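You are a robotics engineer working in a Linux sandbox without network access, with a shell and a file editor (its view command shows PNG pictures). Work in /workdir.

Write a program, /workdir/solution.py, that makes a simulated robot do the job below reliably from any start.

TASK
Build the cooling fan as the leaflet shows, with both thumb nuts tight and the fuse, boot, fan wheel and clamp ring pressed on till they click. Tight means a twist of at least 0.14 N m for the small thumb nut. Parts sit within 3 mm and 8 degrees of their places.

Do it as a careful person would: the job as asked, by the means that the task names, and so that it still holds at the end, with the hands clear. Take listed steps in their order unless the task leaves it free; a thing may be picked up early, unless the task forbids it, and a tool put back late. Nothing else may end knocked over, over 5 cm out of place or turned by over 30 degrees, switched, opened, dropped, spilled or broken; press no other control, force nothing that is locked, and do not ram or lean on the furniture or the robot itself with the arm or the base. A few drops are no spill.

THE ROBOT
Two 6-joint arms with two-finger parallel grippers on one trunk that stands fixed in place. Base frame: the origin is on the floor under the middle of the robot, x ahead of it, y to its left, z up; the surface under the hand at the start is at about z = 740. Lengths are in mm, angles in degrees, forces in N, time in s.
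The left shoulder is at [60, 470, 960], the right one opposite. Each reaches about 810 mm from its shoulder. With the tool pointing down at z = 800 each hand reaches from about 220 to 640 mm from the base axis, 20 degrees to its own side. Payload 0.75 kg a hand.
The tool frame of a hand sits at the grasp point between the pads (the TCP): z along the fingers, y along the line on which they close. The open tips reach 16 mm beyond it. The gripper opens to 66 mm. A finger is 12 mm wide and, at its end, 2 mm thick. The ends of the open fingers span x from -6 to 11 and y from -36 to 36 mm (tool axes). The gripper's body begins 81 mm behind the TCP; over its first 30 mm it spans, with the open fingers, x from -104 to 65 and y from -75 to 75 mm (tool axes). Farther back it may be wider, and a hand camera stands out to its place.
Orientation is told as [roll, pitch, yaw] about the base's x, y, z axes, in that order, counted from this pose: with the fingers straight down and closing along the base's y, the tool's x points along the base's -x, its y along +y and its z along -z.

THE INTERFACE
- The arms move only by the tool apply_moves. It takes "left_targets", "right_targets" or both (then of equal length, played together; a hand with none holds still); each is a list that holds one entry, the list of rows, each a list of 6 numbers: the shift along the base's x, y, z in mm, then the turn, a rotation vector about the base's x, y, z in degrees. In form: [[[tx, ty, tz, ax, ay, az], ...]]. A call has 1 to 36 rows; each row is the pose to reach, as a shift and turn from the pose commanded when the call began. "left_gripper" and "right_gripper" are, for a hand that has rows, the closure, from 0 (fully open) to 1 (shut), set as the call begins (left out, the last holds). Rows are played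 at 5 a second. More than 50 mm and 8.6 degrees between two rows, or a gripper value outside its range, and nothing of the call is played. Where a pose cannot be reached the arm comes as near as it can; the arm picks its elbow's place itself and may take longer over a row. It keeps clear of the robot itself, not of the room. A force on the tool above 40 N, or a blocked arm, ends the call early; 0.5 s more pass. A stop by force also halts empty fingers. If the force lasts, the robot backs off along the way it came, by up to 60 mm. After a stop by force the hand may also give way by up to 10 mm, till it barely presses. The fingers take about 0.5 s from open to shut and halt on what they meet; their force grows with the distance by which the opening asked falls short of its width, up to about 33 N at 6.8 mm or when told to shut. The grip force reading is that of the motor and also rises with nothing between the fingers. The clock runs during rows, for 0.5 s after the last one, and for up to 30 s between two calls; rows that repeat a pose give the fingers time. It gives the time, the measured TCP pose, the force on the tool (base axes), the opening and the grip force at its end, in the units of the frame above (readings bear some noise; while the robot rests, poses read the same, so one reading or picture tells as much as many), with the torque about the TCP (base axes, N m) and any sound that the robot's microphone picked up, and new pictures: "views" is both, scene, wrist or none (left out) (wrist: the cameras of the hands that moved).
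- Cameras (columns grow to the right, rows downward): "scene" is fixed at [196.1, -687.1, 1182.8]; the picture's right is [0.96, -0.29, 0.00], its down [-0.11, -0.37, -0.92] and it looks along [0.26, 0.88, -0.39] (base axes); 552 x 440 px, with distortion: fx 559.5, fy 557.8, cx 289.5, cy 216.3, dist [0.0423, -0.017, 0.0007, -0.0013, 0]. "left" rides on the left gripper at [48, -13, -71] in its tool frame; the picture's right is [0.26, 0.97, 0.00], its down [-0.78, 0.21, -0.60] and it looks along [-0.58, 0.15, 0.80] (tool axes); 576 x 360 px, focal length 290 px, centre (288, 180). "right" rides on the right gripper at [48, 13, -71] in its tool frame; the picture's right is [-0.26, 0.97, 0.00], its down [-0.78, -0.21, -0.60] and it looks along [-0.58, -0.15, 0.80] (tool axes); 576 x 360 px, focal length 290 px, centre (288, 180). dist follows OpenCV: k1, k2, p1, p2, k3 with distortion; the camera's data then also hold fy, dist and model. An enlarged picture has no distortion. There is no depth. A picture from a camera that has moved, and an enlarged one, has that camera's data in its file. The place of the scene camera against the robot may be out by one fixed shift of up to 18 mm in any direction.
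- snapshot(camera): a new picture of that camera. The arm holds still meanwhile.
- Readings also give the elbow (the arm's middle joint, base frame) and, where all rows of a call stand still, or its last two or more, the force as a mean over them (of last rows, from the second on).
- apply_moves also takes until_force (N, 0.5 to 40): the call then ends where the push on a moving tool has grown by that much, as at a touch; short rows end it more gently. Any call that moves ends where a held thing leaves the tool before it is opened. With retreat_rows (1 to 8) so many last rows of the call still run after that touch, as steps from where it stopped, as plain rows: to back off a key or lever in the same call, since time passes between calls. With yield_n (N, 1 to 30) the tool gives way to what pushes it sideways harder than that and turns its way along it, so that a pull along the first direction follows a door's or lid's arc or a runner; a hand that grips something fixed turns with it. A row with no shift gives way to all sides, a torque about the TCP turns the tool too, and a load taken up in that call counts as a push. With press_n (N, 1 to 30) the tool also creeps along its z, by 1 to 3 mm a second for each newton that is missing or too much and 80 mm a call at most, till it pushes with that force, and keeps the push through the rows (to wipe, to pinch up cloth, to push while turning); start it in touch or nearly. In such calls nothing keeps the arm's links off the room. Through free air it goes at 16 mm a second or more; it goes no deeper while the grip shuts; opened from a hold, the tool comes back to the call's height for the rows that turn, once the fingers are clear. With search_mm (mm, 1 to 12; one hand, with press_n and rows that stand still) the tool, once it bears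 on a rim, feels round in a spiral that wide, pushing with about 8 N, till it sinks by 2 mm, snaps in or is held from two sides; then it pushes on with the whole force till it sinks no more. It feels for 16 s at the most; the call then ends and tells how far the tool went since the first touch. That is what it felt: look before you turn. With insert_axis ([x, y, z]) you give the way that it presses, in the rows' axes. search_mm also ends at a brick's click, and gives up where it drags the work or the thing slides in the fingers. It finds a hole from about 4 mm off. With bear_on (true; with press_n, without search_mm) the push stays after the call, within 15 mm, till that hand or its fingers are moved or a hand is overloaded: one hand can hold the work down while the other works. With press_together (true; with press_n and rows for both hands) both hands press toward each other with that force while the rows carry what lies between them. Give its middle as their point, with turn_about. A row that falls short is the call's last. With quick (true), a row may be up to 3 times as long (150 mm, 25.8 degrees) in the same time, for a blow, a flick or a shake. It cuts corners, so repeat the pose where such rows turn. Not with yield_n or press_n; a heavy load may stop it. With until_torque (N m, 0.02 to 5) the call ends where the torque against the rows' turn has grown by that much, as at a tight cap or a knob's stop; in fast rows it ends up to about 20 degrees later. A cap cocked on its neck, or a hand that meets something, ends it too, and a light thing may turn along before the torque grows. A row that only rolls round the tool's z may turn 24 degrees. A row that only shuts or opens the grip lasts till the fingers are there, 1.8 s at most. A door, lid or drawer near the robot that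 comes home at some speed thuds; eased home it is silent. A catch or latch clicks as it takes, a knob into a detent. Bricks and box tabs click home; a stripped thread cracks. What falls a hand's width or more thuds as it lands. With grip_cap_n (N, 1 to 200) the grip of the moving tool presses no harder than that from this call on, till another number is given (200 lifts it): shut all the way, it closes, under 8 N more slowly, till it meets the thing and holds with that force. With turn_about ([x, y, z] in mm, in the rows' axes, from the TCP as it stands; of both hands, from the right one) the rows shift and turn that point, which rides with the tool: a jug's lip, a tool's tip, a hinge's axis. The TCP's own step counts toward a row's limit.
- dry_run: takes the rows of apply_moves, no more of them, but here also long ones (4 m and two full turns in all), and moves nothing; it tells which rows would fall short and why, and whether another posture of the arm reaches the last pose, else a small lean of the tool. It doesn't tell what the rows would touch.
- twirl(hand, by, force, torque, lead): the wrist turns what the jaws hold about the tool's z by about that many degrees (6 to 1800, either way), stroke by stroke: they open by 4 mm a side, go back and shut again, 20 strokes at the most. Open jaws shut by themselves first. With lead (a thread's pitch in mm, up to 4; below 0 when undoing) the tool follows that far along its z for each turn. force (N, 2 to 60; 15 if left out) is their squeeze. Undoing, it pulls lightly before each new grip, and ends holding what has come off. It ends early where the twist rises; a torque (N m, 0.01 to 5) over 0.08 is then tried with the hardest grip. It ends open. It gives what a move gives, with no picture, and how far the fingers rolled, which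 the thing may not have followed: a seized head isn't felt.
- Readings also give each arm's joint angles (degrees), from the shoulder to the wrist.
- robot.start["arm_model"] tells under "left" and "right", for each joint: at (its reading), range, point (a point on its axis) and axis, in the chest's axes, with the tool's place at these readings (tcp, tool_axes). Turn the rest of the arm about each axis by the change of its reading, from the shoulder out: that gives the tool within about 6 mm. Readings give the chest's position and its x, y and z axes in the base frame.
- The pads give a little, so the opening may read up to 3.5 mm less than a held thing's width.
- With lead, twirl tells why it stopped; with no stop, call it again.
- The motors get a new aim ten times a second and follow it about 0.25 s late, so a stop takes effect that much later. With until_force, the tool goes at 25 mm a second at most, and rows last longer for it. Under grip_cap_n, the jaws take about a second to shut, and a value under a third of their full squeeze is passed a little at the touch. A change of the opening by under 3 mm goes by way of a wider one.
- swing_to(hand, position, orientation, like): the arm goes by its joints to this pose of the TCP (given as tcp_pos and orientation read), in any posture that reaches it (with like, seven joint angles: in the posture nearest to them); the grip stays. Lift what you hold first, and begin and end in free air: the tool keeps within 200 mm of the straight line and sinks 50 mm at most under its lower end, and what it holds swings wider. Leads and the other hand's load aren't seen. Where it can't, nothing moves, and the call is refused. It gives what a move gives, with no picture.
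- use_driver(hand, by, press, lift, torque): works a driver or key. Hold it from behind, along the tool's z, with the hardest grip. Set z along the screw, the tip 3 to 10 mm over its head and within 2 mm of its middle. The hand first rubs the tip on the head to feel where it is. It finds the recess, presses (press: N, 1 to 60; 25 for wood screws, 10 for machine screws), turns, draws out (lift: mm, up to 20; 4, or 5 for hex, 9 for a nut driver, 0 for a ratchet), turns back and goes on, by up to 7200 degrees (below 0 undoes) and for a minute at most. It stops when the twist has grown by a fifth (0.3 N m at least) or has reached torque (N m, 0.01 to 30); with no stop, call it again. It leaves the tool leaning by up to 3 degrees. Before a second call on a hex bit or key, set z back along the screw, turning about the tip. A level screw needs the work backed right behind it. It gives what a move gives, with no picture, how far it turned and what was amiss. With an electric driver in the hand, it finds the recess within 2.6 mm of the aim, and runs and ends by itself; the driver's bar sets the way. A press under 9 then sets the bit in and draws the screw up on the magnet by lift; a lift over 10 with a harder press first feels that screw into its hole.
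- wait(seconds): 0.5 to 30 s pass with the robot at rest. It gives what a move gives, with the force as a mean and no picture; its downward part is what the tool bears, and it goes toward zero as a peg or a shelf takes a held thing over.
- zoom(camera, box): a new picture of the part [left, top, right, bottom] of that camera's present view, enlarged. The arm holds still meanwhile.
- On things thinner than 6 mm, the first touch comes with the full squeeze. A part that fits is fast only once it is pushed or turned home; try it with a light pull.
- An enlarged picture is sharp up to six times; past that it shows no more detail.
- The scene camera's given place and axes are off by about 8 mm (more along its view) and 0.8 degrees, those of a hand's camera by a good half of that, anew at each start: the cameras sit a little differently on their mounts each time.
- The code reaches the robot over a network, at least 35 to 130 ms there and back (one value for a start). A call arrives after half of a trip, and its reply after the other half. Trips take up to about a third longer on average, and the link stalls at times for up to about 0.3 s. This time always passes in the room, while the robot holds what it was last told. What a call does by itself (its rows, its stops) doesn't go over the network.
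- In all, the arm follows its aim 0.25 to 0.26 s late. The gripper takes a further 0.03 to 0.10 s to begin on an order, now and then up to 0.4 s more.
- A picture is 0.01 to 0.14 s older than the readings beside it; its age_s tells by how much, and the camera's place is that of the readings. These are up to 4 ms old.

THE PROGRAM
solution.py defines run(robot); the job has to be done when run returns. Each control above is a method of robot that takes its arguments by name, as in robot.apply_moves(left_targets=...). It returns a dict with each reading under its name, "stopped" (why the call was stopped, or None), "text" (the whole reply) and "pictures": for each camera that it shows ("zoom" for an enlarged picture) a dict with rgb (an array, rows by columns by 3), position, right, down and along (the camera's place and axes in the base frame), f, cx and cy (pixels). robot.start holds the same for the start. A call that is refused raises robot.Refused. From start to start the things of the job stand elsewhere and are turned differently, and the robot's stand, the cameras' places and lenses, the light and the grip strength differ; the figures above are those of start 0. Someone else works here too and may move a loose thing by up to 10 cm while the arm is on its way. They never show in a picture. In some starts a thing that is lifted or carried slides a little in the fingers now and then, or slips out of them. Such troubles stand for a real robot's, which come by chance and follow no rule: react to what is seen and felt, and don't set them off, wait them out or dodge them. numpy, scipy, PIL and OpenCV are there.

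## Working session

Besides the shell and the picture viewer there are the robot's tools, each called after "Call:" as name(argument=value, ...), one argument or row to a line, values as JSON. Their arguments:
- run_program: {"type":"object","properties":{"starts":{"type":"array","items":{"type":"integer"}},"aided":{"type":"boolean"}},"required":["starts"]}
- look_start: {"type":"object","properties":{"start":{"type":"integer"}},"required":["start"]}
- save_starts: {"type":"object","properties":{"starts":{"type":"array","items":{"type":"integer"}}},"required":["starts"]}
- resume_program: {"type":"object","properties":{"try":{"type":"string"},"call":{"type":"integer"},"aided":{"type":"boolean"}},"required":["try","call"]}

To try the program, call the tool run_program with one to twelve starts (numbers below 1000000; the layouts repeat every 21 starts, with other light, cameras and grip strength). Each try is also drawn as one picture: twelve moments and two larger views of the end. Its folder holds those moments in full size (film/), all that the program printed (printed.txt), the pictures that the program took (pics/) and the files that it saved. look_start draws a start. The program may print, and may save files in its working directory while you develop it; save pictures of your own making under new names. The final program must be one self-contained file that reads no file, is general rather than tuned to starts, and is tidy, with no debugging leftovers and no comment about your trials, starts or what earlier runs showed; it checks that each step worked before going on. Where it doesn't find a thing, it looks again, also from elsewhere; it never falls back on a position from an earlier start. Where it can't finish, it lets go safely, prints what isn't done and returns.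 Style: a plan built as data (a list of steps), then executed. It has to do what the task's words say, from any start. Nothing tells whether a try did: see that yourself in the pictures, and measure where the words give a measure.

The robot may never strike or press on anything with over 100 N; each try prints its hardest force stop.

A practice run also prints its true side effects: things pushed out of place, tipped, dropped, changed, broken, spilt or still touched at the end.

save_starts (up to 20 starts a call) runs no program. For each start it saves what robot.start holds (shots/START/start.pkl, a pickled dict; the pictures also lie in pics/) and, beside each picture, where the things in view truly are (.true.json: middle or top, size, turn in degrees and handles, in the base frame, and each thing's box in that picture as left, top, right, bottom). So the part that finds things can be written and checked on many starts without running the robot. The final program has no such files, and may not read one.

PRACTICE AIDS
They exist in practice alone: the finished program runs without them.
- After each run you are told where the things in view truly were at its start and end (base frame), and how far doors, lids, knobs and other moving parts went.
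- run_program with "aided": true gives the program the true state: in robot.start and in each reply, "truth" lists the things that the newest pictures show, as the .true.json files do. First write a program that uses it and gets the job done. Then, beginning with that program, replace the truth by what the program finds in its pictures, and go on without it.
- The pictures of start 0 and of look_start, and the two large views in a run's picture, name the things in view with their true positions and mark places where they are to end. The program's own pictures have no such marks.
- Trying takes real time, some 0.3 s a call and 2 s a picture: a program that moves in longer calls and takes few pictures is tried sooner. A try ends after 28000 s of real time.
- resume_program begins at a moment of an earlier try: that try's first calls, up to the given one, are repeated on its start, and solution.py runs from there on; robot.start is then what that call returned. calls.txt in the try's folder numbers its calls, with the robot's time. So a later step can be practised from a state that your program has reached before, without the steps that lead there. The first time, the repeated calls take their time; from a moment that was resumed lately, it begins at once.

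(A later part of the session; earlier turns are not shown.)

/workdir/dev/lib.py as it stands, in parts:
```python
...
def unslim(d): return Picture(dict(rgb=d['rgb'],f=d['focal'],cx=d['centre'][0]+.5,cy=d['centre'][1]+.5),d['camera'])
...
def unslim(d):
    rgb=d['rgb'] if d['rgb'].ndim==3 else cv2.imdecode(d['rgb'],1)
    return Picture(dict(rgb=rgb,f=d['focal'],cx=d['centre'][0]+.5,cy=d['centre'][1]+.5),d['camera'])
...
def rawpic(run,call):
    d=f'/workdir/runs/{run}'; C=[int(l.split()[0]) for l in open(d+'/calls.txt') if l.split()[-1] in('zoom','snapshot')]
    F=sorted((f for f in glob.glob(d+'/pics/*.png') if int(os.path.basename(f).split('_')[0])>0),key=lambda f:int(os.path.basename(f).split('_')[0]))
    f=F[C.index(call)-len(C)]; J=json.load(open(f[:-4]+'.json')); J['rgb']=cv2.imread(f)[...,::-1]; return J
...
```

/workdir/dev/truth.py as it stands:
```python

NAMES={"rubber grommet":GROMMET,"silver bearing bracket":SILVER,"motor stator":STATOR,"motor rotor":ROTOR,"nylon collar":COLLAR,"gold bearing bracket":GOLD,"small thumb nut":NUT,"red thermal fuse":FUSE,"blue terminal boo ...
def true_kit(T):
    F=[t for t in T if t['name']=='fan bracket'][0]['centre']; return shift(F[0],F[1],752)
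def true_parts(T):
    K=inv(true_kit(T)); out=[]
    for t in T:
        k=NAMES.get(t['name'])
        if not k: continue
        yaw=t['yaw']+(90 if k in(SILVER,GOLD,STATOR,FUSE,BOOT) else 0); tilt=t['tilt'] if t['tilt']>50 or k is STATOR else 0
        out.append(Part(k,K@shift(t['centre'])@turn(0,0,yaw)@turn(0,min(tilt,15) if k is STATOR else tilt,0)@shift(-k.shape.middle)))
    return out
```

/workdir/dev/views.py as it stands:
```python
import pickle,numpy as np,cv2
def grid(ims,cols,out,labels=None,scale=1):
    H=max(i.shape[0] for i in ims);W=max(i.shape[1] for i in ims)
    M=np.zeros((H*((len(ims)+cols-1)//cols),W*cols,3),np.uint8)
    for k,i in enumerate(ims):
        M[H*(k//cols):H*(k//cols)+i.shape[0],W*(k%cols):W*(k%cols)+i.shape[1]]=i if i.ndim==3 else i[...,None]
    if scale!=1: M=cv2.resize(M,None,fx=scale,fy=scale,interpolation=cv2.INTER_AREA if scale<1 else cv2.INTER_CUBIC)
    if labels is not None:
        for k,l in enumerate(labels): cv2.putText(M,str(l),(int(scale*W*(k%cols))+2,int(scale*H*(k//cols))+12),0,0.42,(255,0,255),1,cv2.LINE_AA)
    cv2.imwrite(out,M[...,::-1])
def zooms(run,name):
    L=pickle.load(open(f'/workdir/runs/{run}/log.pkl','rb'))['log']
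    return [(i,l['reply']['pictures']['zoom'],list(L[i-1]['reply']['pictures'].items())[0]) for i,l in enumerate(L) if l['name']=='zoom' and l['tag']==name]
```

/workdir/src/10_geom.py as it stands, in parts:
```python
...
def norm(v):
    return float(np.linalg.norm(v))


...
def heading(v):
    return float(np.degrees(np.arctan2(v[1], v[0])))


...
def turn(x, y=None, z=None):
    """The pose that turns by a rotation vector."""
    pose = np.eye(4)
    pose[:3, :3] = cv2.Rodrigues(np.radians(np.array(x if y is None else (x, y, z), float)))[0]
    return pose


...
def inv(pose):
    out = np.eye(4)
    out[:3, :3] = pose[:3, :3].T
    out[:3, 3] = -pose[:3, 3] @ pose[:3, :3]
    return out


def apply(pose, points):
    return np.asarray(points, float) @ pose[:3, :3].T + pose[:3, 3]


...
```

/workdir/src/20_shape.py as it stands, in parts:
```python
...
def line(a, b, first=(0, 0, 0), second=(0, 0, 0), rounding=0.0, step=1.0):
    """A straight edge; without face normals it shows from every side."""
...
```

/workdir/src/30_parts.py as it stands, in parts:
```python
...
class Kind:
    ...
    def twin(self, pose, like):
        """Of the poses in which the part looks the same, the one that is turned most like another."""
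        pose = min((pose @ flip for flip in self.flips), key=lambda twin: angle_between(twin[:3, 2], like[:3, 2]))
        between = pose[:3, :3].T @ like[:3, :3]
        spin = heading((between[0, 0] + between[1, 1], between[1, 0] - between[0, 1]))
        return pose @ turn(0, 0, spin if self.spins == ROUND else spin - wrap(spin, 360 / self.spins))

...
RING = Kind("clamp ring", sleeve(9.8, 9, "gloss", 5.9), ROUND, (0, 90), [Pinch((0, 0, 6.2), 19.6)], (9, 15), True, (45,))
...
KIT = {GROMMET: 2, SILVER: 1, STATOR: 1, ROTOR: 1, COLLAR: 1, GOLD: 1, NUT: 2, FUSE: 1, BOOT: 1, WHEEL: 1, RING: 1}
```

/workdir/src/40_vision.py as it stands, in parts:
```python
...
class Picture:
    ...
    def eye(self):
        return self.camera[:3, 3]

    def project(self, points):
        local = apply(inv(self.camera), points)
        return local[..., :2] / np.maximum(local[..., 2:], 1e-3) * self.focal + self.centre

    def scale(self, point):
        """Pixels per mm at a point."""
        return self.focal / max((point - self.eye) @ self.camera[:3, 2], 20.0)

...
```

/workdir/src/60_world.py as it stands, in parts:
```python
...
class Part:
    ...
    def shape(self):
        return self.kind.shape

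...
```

View /workdir/runs/036_start11/film.png

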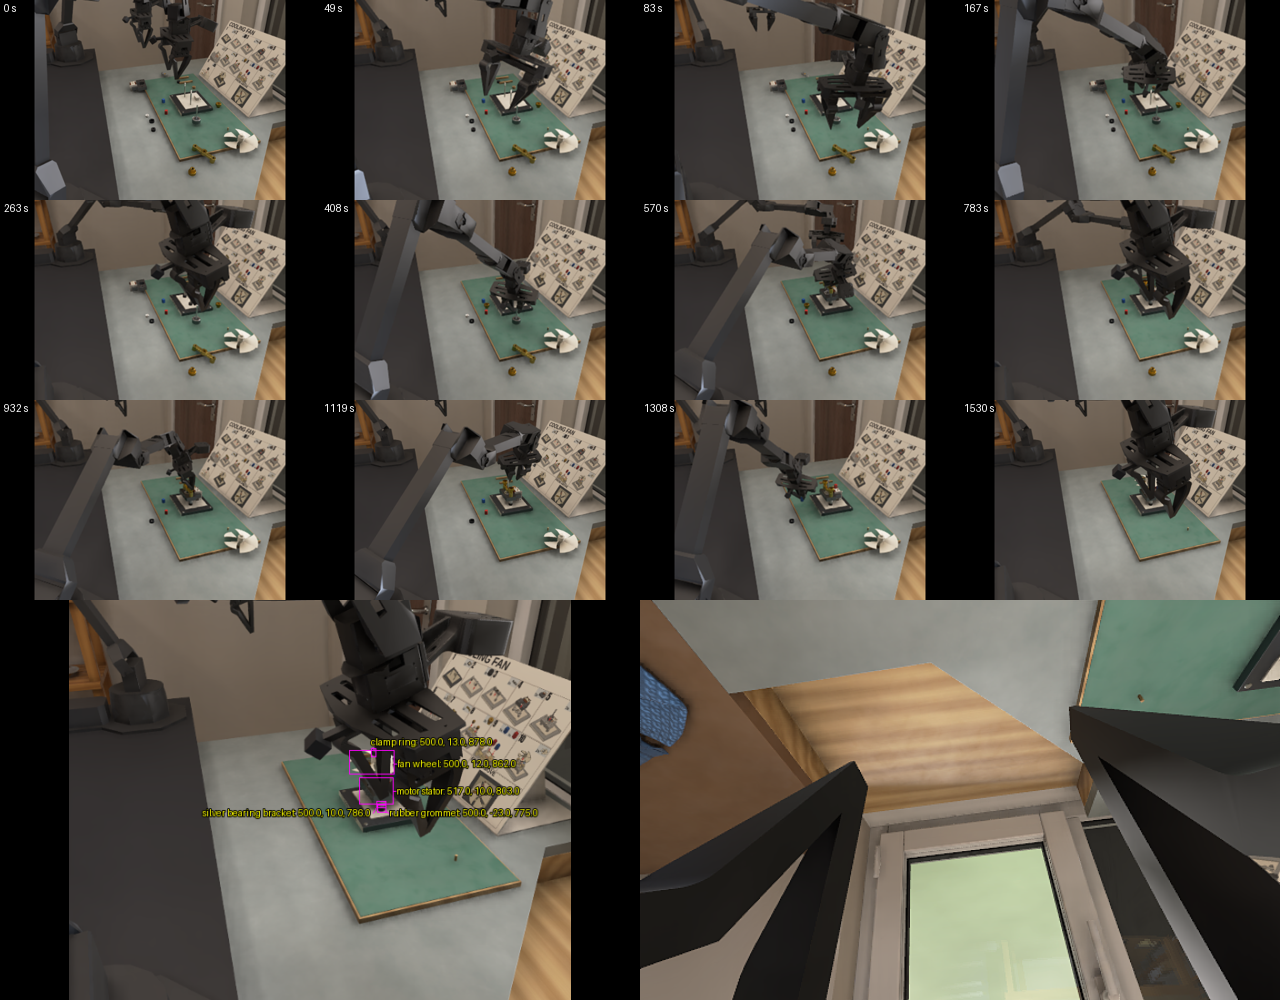

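```bash
cd /workdir; cat src/30_parts.py; ls runs/036_start11/o | grep -i ring | head -30; ls runs/035_start9/o | grep -i ring; ls runs/034_start4/o | grep -i ring; cat ov.py
```

```text
# ---------------------------------------------------------------------------
# The kit. Its frame has the origin under the middle of the fan's base, on the board
# ---------------------------------------------------------------------------

SIDES = (1, -1)
TABLE = -12.0
AXIS_X, STUD_Y, STUD_TOP = -12.0, 32.0, 85.0
BOARD_X, BOARD_Y = (-147.0, 134.0), (-280.5, 280.5)
ROTOR_HOLDER = (68.5, 122.5)
# Brightness, redness and blueness of top faces, against those of the table, and how much the brightness varies.
TINTS = {"green": (-0.18, -0.23, -0.1, 0.2), "blue": (-0.3, -0.36, 0.48, 0.35), "red": (-0.65, 0.92, -0.07, 0.45),
         "black": (-1.0, 0.02, 0.03, 0.55), "white": (0.42, 0.04, 0.0, 0.27), "cream": (0.37, 0.05, -0.04, 0.25),
         "gold": (-0.1, 0.15, -0.63, 0.55), "brass": (-0.12, 0.23, -0.87, 0.75), "copper": (-0.35, 0.5, -0.43, 0.8),
         "iron": (-0.35, 0.0, 0.02, 0.85), "steel": (0.08, 0.02, 0.0, 0.55), "gloss": (-0.8, 0.01, 0.03, 1.1)}


def marking(at, radius, z):
    """A ring that is drawn on a level face."""
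    return Piece(circle(at, radius, z, (-0.01, 1), (0, 1), 0, 1.0))


def base():
    studs = [(AXIS_X, side * STUD_Y) for side in SIDES]
    return Shape(
        block((-65, 65), (-75, 75), (2, 14), "slate", 0.3, step=3),
        block((-42.2, 50.2), (-55.1, 55.1), (12, 18), "cream", step=3),
        block((20, 34), (-11.8, 11.8), (17, 32), "cream", step=2),
        *[tube(2.25, 18, 70, "steel", at, step=1.5) for at in studs],
        *[tube(2.5, 70, STUD_TOP, "steel", at, rounding=(0, 0.8)) for at in studs],
        *[tube(3.5, 12, 15.5, "steel", (56 * a, 66 * b), step=2) for a in SIDES for b in SIDES])


def board():
    mat = [(x, y, -0.3) for x, y in ((-144.5, -278.2), (132, -278.2), (132, 278.2), (-144.5, 278.2))]
    return Shape(
        block(BOARD_X, BOARD_Y, (TABLE - 0.5, -0.3), "green", 1.5, step=6),
        Piece(np.vstack([line(mat[i - 1], mat[i], step=6) for i in range(4)])),
        *[block((16.5, 87.5), (y - 4, y + 4), (0, 9), "wood", step=2) for y in (186, 236)],
        tube(7.7, 0, 10, "wood", ROTOR_HOLDER, bore=2.8, step=1.5),
        tube(2.4, 0, 12, "wood", (59, -201), step=1.5))


BASE, BOARD = base(), board()
# The space in which the leaflet stands, behind the board and leaning back.
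LEAFLET = Shape(hull([(x + 0.45 * z, y, z) for x in (144, 400) for y in (-200, 380) for z in (-30, 400)]))


def bracket(colour, legs, bar, boss, cone):
    bush = spokes(4.3, 2)
    return Shape(
        Piece(np.zeros((0, 14)), np.c_[bush * 4.3 + boss[1] * UP, bush * 0 + UP], "brass" if cone else colour),
        *[tube(7.5, 0, legs, colour, (0, side * STUD_Y), bore=2.8, rounding=(0.5, 0.5)) for side in SIDES],
        *[block((-6, 6), (6 * side, 28 * side), bar, colour, 0.8) for side in SIDES],
        tube(9.4, *boss, colour, bore=2.7, mouth=(0, cone), rounding=(0.5, 0.5)))


def stator():
    pieces = [block((-20, 20), (-40, 40), (0, 16), "iron", step=1.5), marking((0, 0), 15.7, 16),
              block((24, 51), (-17, 17), (-6.5, 22.5), "copper", 3, step=1.5),
              block((29, 47), (-18, 18), (22, 24), "cream", step=1.5)]
    for side in SIDES:
        pieces += [block((19, 46), (18 * side, 29 * side), (0, 16), "iron", step=1.5),
                   block((21, 54), (17.3 * side, 19 * side), (-8, 24), "cream", step=1.5),
                   block((37.6, 38.4), (8.6 * side, 13.4 * side), (24, 31), "brass"),
                   marking((0, side * STUD_Y), 3, 16)]
    return Shape(*pieces)


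def blade_points(blade, outward, across):
    """Points on a blade of the fan wheel; outward and across run from 0 to 1."""
    outward, across = (grid.ravel() for grid in np.meshgrid(outward, across))
    angle = np.radians(72 * blade + (4.2 * outward - 34) * (1 - across) + (16.6 + 14 * outward) * across)
    radius = 10 + 42 * outward
    return np.c_[radius * np.cos(angle), radius * np.sin(angle), 11 + 11.7 * across]


def wheel():
    pieces = [tube(10, 0, 32.1, "cream", rounding=(0, 0.4)), tube(6.05, 31, 41, "cream", rounding=(0, 0.8))]
    steps = np.linspace(0, 1, 17)
    for blade in range(5):
        rims = blade_points(blade, steps, 0), blade_points(blade, steps, 1), blade_points(blade, 1, steps)
        face = blade_points(blade, steps[1::2], steps[1::2])
        pieces.append(Piece(np.vstack([line(a, b, step=9) for rim in rims for a, b in zip(rim, rim[1:])]),
                            np.c_[face, face * 0 + UP], "cream"))
        pieces += [hull(blade_points(blade, span, (0, 0.5, 1)), slack=0.25) for span in ((0, 0.4), (0.4, 1))]
    return Shape(*pieces)


def rotor():
    return Shape(tube(15, 10.4, 26.8, "iron", rounding=(0.8, 0.8)), marking((0, 0), 8.9, 26.8),
                 tube(2.4, 0, 82, "steel", rounding=(0.6, 0.6)))


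def nut():
    return Shape(tube(11, 9, 19.1, "brass", bore=2.8, rounding=(1.5, 1.5), step=0.8), marking((0, 0), 10.1, 19.1),
                 tube(6.5, 0, 10, "brass", bore=2.9, mouth=(1.2, 0), rounding=(0.5, 0), step=0.8))


def sleeve(radius, height, colour, bore):
    return Shape(tube(radius, 0, height, colour, bore=bore, mouth=(1, 1), rounding=(0.6, 0.6), step=0.6))


def cap(colour):
    slot = [(1.2 * x, 2.8 * y, 0) for x, y in ((-1, -1), (1, -1), (1, 1), (-1, 1))]
    return Shape(block((-5.5, 5.5), (-5.5, 5.5), (0, 17), colour, 1, step=0.6),
                 Piece(np.vstack([line(slot[i - 1], slot[i], -UP, (0.01, 0.01, -1), step=0.6) for i in range(4)])))


@dataclass
class Pinch:
    """A place where the fingers can take a part, coming from one of some azimuths.

    The pads may be set off from that place along the tool's axes. A roll of 90 makes them close along the part's axis.
    """
    point: tuple
    width: float
    azimuths: tuple = (0,)
    cost: float = 0.0
    offset: tuple = (0, 0, 0)
    roll: float = 0.0


@dataclass(eq=False)
class Kind:
    """A kind of part. It looks the same in so many spins about its axis, can lie at these tilts and be propped up at others.

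    The crown is the height at which the fingertips can press it down, and their opening for that.
    """
    name: str
    shape: Shape
    spins: int
    tilts: tuple
    pinches: list
    crown: tuple
    reversible: bool = False
    leans: tuple = ()
    slotted: bool = False
    weight: float = 0.0

    def flips(self):
        return [np.eye(4), shift(2 * self.shape.middle[2] * UP) @ turn(0, 180, 0)][:1 + self.reversible]

    def twins(self):
        return np.array([flip @ turn(0, 0, 360 * k / self.spins) for flip in self.flips for k in range(self.spins)])

    def twin(self, pose, like):
        """Of the poses in which the part looks the same, the one that is turned most like another."""
        pose = min((pose @ flip for flip in self.flips), key=lambda twin: angle_between(twin[:3, 2], like[:3, 2]))
        between = pose[:3, :3].T @ like[:3, :3]
        spin = heading((between[0, 0] + between[1, 1], between[1, 0] - between[0, 1]))
        return pose @ turn(0, 0, spin if self.spins == ROUND else spin - wrap(spin, 360 / self.spins))

    def lying(self, spot, yaw, tilt):
        """The pose of the part as it rests on a spot."""
        pose = turn(0, 0, yaw) @ turn(0, tilt, 0) @ shift(-self.shape.middle)
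        return shift(spot - UP * apply(pose, self.shape.cloud)[:, 2].min()) @ pose

    def laid_flat(self, pose, floor):
        """The nearest pose in which the part rests on a level floor."""
        twins = [*self.twins, *(self.twins @ turn(0, 0, 90) if self.slotted else ())]
        ups = [pose[:3, :3] @ (turn(0, tilt, 0) @ twin)[2, :3] for tilt in self.tilts for twin in twins]
        middle = shift(apply(pose, self.shape.middle))
        pose = middle @ swing(max(ups, key=lambda up: up[2]), UP) @ inv(middle) @ pose
        return shift(0, 0, floor - apply(pose, self.shape.cloud)[:, 2].min()) @ pose


def ground(points, margin=0.0):
    """The height of the board or the table under some points."""
    x, y = points[..., 0], points[..., 1]
    return np.where((x > BOARD_X[0] - margin) & (x < BOARD_X[1] + margin) & (abs(y) < BOARD_Y[1] + margin), 0.0, TABLE)


def boss_pinches(height, boss, bar):
    """A bracket is taken across its boss; lying on its side, by the boss's ends or by the rim that stands over the bar."""
    return [*[Pinch((0, 0, height), 18.8, {90 - skew, 90 + skew}, skew / 15) for skew in (0, 10, 20)],
            Pinch((0, 0, np.mean(boss)), np.ptp(boss), (0, 180), 3.0, (0, 0, -1), 90),
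            Pinch((0, 0, bar + 4.8), 18.8, (0,), 6.0, (-1.5, 0, 0))]


ROUND = 24
CAP_PINCHES = [Pinch((0, 0, 11.5), 11, (0, 90)), Pinch((0, 0, 14), 11, (0, 90), 1.5, (-2.5, 0, 0)),
               Pinch((0, 0, 11.5), 14.8, (45, 135), 2.0), Pinch((0, 0, 14), 14.8, (45, 135), 3.5, (-2.5, 0, 0)),
               *[Pinch((0, 0, height), 11, (0, 90), 3.0, (-1.5, 0, -2.5)) for height in (5, 12)],
               Pinch((0, 0, 8.5), 17, (0, 180), 4.0, (0, 0, -1), 90)]
GROMMET = Kind("grommet", sleeve(8, 10, "black", 2.8), ROUND, (0, 90), [Pinch((0, 0, 6.5), 16)], (10, 9.5), True, (45,))
COLLAR = Kind("collar", sleeve(6.4, 8, "white", 2.8), ROUND, (0, 90), [Pinch((0, 0, 5.7), 12.8)], (8, 8.5), True, (45,))
RING = Kind("clamp ring", sleeve(9.8, 9, "gloss", 5.9), ROUND, (0, 90), [Pinch((0, 0, 6.2), 19.6)], (9, 15), True, (45,))
SILVER = Kind("silver bracket", bracket("steel", 12, (0, 8), (0, 10.5), 3.1), 2, (0, 90, 180),
              boss_pinches(6.7, (0, 10.5), 8), (10.5, 13))
GOLD = Kind("gold bracket", bracket("gold", 18, (10, 18), (10, 21), 0), 2, (0, 90, 180),
            boss_pinches(16, (10, 21), 18), (21, 12))
FUSE = Kind("fuse", cap("red"), 2, (0, 90, 180), CAP_PINCHES, (17, 2), slotted=True)
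BOOT = Kind("boot", cap("blue"), 2, (0, 90, 180), CAP_PINCHES, (17, 2), slotted=True)
WHEEL = Kind("fan wheel", wheel(), 5, (0,),
             [Pinch((0, 0, 28.5), 20, range(0, 72, 12)), Pinch((0, 0, 37.5), 12, range(0, 72, 12), 1.5)], (41, 2), leans=(18,))
STATOR = Kind("stator", stator(), 1, (-11,), [Pinch((26, 0, 21.3), 38, (0, 180)), Pinch((26, 0, 22.6), 38, (0, 180), 0.4)],
              (16, 35), leans=(5,), weight=2.8)
ROTOR = Kind("rotor", rotor(), ROUND, (0, 90), [Pinch((0, 0, height), 4.8, offset=(0, 0, 2)) for height in (40, 70)], (26.8, 14),
             weight=1.0)
NUT = Kind("thumb nut", nut(), ROUND, (0, 64, 90, 180), [Pinch((0, 0, 14.8), 22), Pinch((0, 0, 12.5), 22, cost=1.5)], (19.1, 11))
KIT = {GROMMET: 2, SILVER: 1, STATOR: 1, ROTOR: 1, COLLAR: 1, GOLD: 1, NUT: 2, FUSE: 1, BOOT: 1, WHEEL: 1, RING: 1}

122_clamp_ring.jpg
123_clamp_ring.jpg
124_clamp_ring.jpg
125_clamp_ring.jpg
126_clamp_ring.jpg
127_clamp_ring.jpg
128_clamp_ring.jpg
129_clamp_ring.jpg
130_clamp_ring.jpg
131_clamp_ring.jpg
132_clamp_ring.jpg
001_clamp_ring.jpg
117_clamp_ring.jpg
118_clamp_ring.jpg
119_clamp_ring.jpg
120_clamp_ring.jpg
121_clamp_ring.jpg
122_clamp_ring.jpg
123_clamp_ring.jpg
124_clamp_ring.jpg
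125_clamp_ring.jpg
126_clamp_ring.jpg
127_clamp_ring.jpg
128_clamp_ring.jpg
129_clamp_ring.jpg
120_clamp_ring.jpg
121_clamp_ring.jpg
122_clamp_ring.jpg
123_clamp_ring.jpg
124_clamp_ring.jpg
125_clamp_ring.jpg
126_clamp_ring.jpg
import sys,glob,cv2,numpy as np
sys.path.insert(0,'/workdir/dev')
from views import grid
run=glob.glob('/workdir/runs/'+sys.argv[1]+'*')[0]; ims=[];lab=[]
for n in sys.argv[2:]:
    f=glob.glob(f'{run}/pics/*{int(n[1:]):03d}_*.png')[0] if n[0]=='p' else glob.glob(f'{run}/o/{int(n):03d}_*.jpg')[0]
    im=cv2.imread(f)[...,::-1]
    for k in range(0,im.shape[1],576): ims.append(im[:,k:k+576]); lab.append(n)
grid(ims,min(3,len(ims)) if len(ims)<10 else 4,'/tmp/a.png',lab,.8 if len(ims)<10 else .62)
```

```bash
cd /workdir/dev; export OMP_NUM_THREADS=1; cat lib.py | head -80; python - <<'EOF'
from lib import *
import pickle
from views import grid
ims=[];lab=[]
for run,ns in (('036_start11',(122,123,124,130)),('034_start4',(120,121,122,126)),('035_start9',(117,118,119,129))):
    for n in ns:
        d=pickle.load(open(f'/workdir/runs/{run}/o/{n:03d}.pkl','rb'))
        p=rawpic(d['pics'][0]) if 'rawpic' in globals() else None
        c=p.project(apply(d['after'],(0,0,4.5))).astype(int)
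        r=int(norm(p.project(apply(d['after'],(0,0,4.5))+16*p.axes[0] if hasattr(p,'axes') else 0)-c)) if False else 110
        im=p.rgb[max(c[1]-r,0):c[1]+r,max(c[0]-r,0):c[0]+r]
        im=cv2.resize((255*(im/255.)**.6).astype(np.uint8),(330,330),interpolation=cv2.INTER_CUBIC)
        ims.append(im);lab.append(run[4:]+' %d'%n)
grid(ims,4,'/tmp/a.png',lab,1)
EOF
```

```text
import glob,sys,pickle,time,os
sys.path.insert(0,'/workdir/dev')
import types
_m=types.ModuleType('sol'); sys.modules['sol']=_m
for _f in sorted(glob.glob('/workdir/src/*.py')): exec(compile(open(_f).read(),_f,'exec'),_m.__dict__)
globals().update({k:v for k,v in _m.__dict__.items() if not k.startswith('__')})
from views import grid,zooms
np.set_printoptions(precision=2,suppress=True,linewidth=200)
def rawcam(raw):
    T=np.eye(4); M=np.array([raw['right'],raw['down'],raw['along']]).T
    U,_,V=np.linalg.svd(M); T[:3,:3]=U@V; T[:3,3]=raw['position']; return T
def draw(pic,items,crop=None,up=1,gamma=1):
    im=(255*(pic.rgb/255.)**gamma).astype(np.uint8)
    if up!=1: im=cv2.resize(im,None,fx=up,fy=up,interpolation=cv2.INTER_CUBIC)
    px=None
    for it in items:
        sh,pose=it[:2]; col=it[2] if len(it)>2 else (255,0,255)
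        d=trace(sh,pose,pic,it[3] if len(it)>3 else ())
        P=(d.pixels+.5)*up-.5
        if px is None and len(P): px=P
        for p in P: cv2.circle(im,(int(p[0]*16),int(p[1]*16)),10,col,-1,cv2.LINE_AA,4)
    if crop and px is not None:
        c=((px.min(0)+px.max(0))/2); im=cv2.getRectSubPix(im,crop,(float(int(c[0]))+.5,float(int(c[1]))+.5))
    return im
def fitparams(make,P,free,views,prior,rounds=4,slop=1.0,pri=3.0,verbose=True,anchored=False):
    """views: list of [pose,[pictures]]"""
    P=dict(P)
    for it in range(rounds):
        sl=max(slop*0.55**it,.2)
        S=make(**P); D=[make(**{**P,k:P[k]+1e-5}) for k in free]
        n=len(free); H=np.eye(n)/pri**2; g=np.zeros(n); sc=[]
        for v in views:
            f=refine(S,v[0],v[1],prior,slop=max(sl,.5),anchor=v[2] if anchored else None); v[0]=f.pose; sc.append(f.score)
            A=np.zeros((6+n,6+n)); A[:6,:6]=prior; b=np.zeros(6+n)
            if anchored: b[:6]=prior@difference(v[2],v[0])
            for pic in v[1]:
                d=trace(S,v[0],pic)
                if len(d.points)<6: continue
                s=pic.scale(apply(v[0],d.points.mean(0))); wh,st=edges_near(pic,d,int(np.clip(3*sl*s,4,40)))
                _,J=pixel_rates(pic,v[0],d); eye=apply(inv(v[0]),pic.eye)
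                K=np.array([((Dk.outline(eye)[0][d.index]-d.points)@v[0][:3,:3].T*J[:,:3]).sum(1)/1e-5 for Dk in D]).T
                J=np.c_[J,K]; noise=np.hypot(.6,.1*s)
                o=st**2*np.exp(-.5*wh**2/(noise**2+(sl*s)**2)); w=np.minimum(d.spans/6,1)*np.where(d.contour,1,.5)*o.sum(1)/(o.sum(1)+.15)/noise**2
                A+=(J.T*w)@J; b+=(J.T*w)@((o*wh).sum(1)/(o.sum(1)+1e-9))
            M=A[6:,:6]@np.linalg.inv(A[:6,:6]); H+=A[6:,6:]-M@A[:6,6:]; g+=b[6:]-M@b[:6]
        dp=np.linalg.solve(H,g)
        for k,x in zip(free,dp): P[k]+=x
    sd=np.sqrt(np.diag(np.linalg.inv(H)))
    if verbose: print('scores',np.array(sc)); print(', '.join('%s=%.3f(%.2f)'%(k,P[k],s) for k,s in zip(free,sd)))
    return P
def runlog(run): return pickle.load(open(f'/workdir/runs/{run}/log.pkl','rb'))
import json
def truths(s):
    out=[]
    for k in range(s%21,40,21):
      for f in glob.glob(f'/workdir/shots/{k}/pics/*.true.json'):
        d=json.load(open(f)); d=d if isinstance(d,list) else d.get('things',d)
        for t in d:
            if not any(o['name']==t['name'] and norm(np.subtract(o['centre'],t['centre']))<8 for o in out): out.append(t)
    return out
exec(open('/workdir/dev/truth.py').read())
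SHAPES={n:k.shape for n,k in NAMES.items()}
class FakeRobot:
    def __init__(s,start=0): s.start=pickle.load(open(f'/workdir/shots/{start}/start.pkl','rb'))
def fakeworld(layout):
    w=World(FakeRobot(layout)); T=truths(layout); w.place_kit(true_kit(T)); w.parts=true_parts(T)
    for a in w.arms: a.joints=home(a)
    return w
def unslim(d): return Picture(dict(rgb=d['rgb'],f=d['focal'],cx=d['centre'][0]+.5,cy=d['centre'][1]+.5),d['camera'])
def loadviews(f):
    pose,L=pickle.load(open(f,'rb')); return pose,[unslim(d) for d in L]
import inspect as _insp
def defaults(f): return {k:v.default for k,v in _insp.signature(f).parameters.items()}
def loadsurvey(s):
    D=pickle.load(open(sorted(glob.glob(f'/workdir/runs/*_start{s}/survey.pkl'))[-1],'rb')); P=[]
    for d in D['pics']:
        d['rgb']=cv2.imdecode(d['rgb'],1); p=unslim(d); p.screens=[(fingers(66.0),d['scr'][0]),(hand_shape(66.0,-d['side']),d['scr'][1])]; P.append(p)
    w=World(FakeRobot(0)); w.place_kit(inv(D['state']['base']))
    return w,P,true_parts(truths(s))
def recs(run):Traceback (most recent call last):
  File "<stdin>", line 8, in <module>
TypeError: rawpic() missing 1 required positional argument: 'call'
```

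```bash
cd /workdir/dev; export OMP_NUM_THREADS=1; sed -n '80,200p' lib.py | cut -c1-260 | grep -A4 -E "^def (loadfit|rawpic|world_of|ckpt|survey)"; cat >> lib.py <<'EOF'
def crops(items,mm=16,size=300,cols=4,gamma=.6,k=0):
    ims=[];lab=[]
    for run,ns in items:
        for n in ns:
            d=pickle.load(open(f'/workdir/runs/{run}/o/{n:03d}.pkl','rb'))
            for e in (d['pics'] if k is None else d['pics'][k:k+1]):
                e['rgb']=cv2.imdecode(e['rgb'],1); p=unslim(e); kind=[x for x in KIT if x.name==d['kind']][0]
                m=apply(d['after'],kind.shape.middle); c=p.project(m); r=int(p.scale(m)*mm)
                im=cv2.getRectSubPix(p.rgb,(2*r,2*r),(float(c[0]),float(c[1])))
                ims.append(cv2.resize((255*(im/255.)**gamma).astype(np.uint8),(size,size),interpolation=cv2.INTER_CUBIC)); lab.append(run[9:]+' %d'%n)
    grid(ims,cols,'/tmp/a.png',lab,1)
EOF
python - <<'EOF'
from lib import *
crops((('036_start11',(122,123,124,130)),('034_start4',(120,121,122,126)),('035_start9',(117,118,119,129))))
EOF
```

```text
def world_of(st):
    w=World(FakeRobot(0)); K={k.name:k for k in KIT}
    w.place_base(st['fan']); w.robot_base=st['base']; w.parts=[Part(K[n],**{k:v for k,v in d.items() if k in Part.__dataclass_fields__}) for n,d in st['parts']]; w.last_seen={K[k]:v for k,v in st['last_seen'].items()}
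    for a,(d,i,j) in zip(w.arms,st['arms']):
        a.__dict__.update(d); a.part=None if i is None else w.parts[i]; a.pinch=a.part and a.part.kind.pinches[j]
--
def loadfit(run,n):
    D=pickle.load(open(f'/workdir/runs/{run}/o/{n:03d}.pkl','rb')); w=world_of(D['state']); P=[unslim(d) for d in D['pics']]
    for p in P:
        a=min(w.arms,key=lambda a:norm((a.pose@a.mount)[:3,3]-p.eye)); p.screens=a.screens(p.camera); p.arm=a
    return w,(w.parts[D['part']] if D['part'] is not None else None),P,D
--
def rawpic(run,call):
    d=f'/workdir/runs/{run}'; C=[int(l.split()[0]) for l in open(d+'/calls.txt') if l.split()[-1] in('zoom','snapshot')]
    F=sorted((f for f in glob.glob(d+'/pics/*.png') if int(os.path.basename(f).split('_')[0])>0),key=lambda f:int(os.path.basename(f).split('_')[0]))
    f=F[C.index(call)-len(C)]; J=json.load(open(f[:-4]+'.json')); J['rgb']=cv2.imread(f)[...,::-1]; return J
def ckpt(run,call):
    t=float([l for l in open(f'/workdir/runs/{run}/calls.txt') if l.split()[0]==str(call)][0].split()[1])
    for f in sorted(glob.glob('/workdir/ckpt/*.pkl'),key=lambda f:abs(float(os.path.basename(f).split('_')[0])-t)):
        st,tag,n=pickle.load(open(f,'rb'))
        if n==call: return world_of(st)
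def survey(run,n=None):
    D=pickle.load(open(sorted(glob.glob(f'/workdir/runs/{run}/survey{n or "*"}.pkl'),key=os.path.getmtime)[0],'rb')); P=[]; w=world_of(D['state'])
    for d in D['pics']:
        p=unslim(d); side=1 if (inv(d['scr'][0])@d['camera'])[1,3]<0 else -1; p.screens=[(fingers(66.0),d['scr'][0]),(hand_shape(66.0,-side),d['scr'][1])]; P.append(p)
    return w,P
```

View /tmp/a.png

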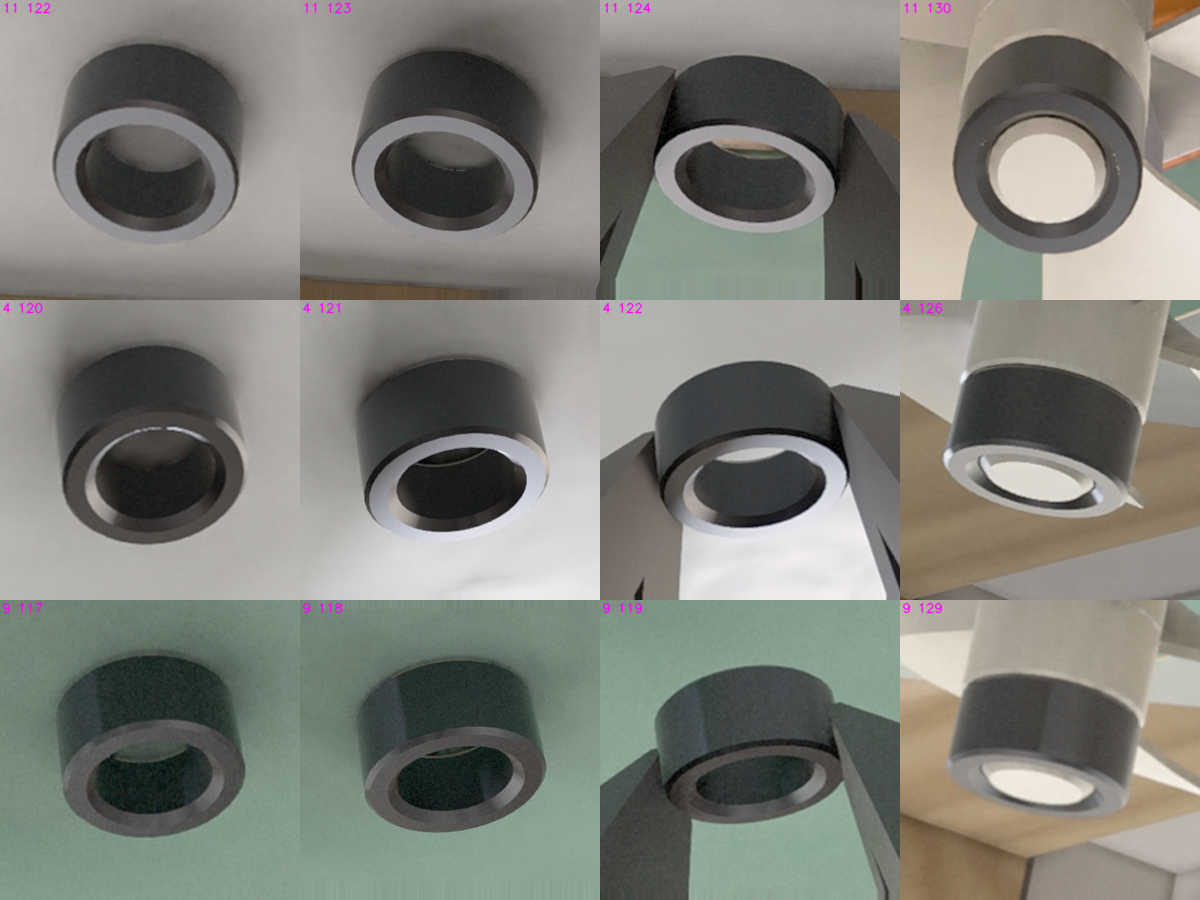

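```bash
cd /workdir/dev; export OMP_NUM_THREADS=1; cat >> lib.py <<'EOF'
def fitpics(run,n):
    d=pickle.load(open(f'/workdir/runs/{run}/o/{n:03d}.pkl','rb')); P=[]
    for e in d['pics']:
        e['rgb']=cv2.imdecode(e['rgb'],1); P.append(unslim(e))
    return d,P
EOF
python - <<'EOF'
from lib import *
ims=[];lab=[]
for run,ns in (('036_start11',(122,123,124,131)),('034_start4',(120,121,122,123)),('035_start9',(117,118,119,127))):
    for n in ns:
        d,P=fitpics(run,n); p=P[0]
        T=d['after']; T=RING.twin(T,np.eye(4))
        e=apply(inv(T),p.eye); T=T@turn(0,0,heading(e))
        x,y=np.meshgrid(np.linspace(-11,11,330),np.linspace(-11,11,330))
        px=p.project(apply(T,np.c_[y.ravel(),x.ravel(),x.ravel()*0+9])).reshape(330,330,2).astype(np.float32)
        im=cv2.remap(p.rgb,px[...,0],px[...,1],cv2.INTER_CUBIC)
        im=(255*(im/255.)**.55).astype(np.uint8)
        for r in range(-10,11): cv2.line(im,(165+15*r,163),(165+15*r,167+3*(r%5==0)),(255,0,0),1)
        ims.append(im); lab.append('%s %d %.1fpx'%(run[9:],n,p.scale(T[:3,3])))
grid(ims,4,'/tmp/a.png',lab,1)
EOF
```

```text
(no output)
```

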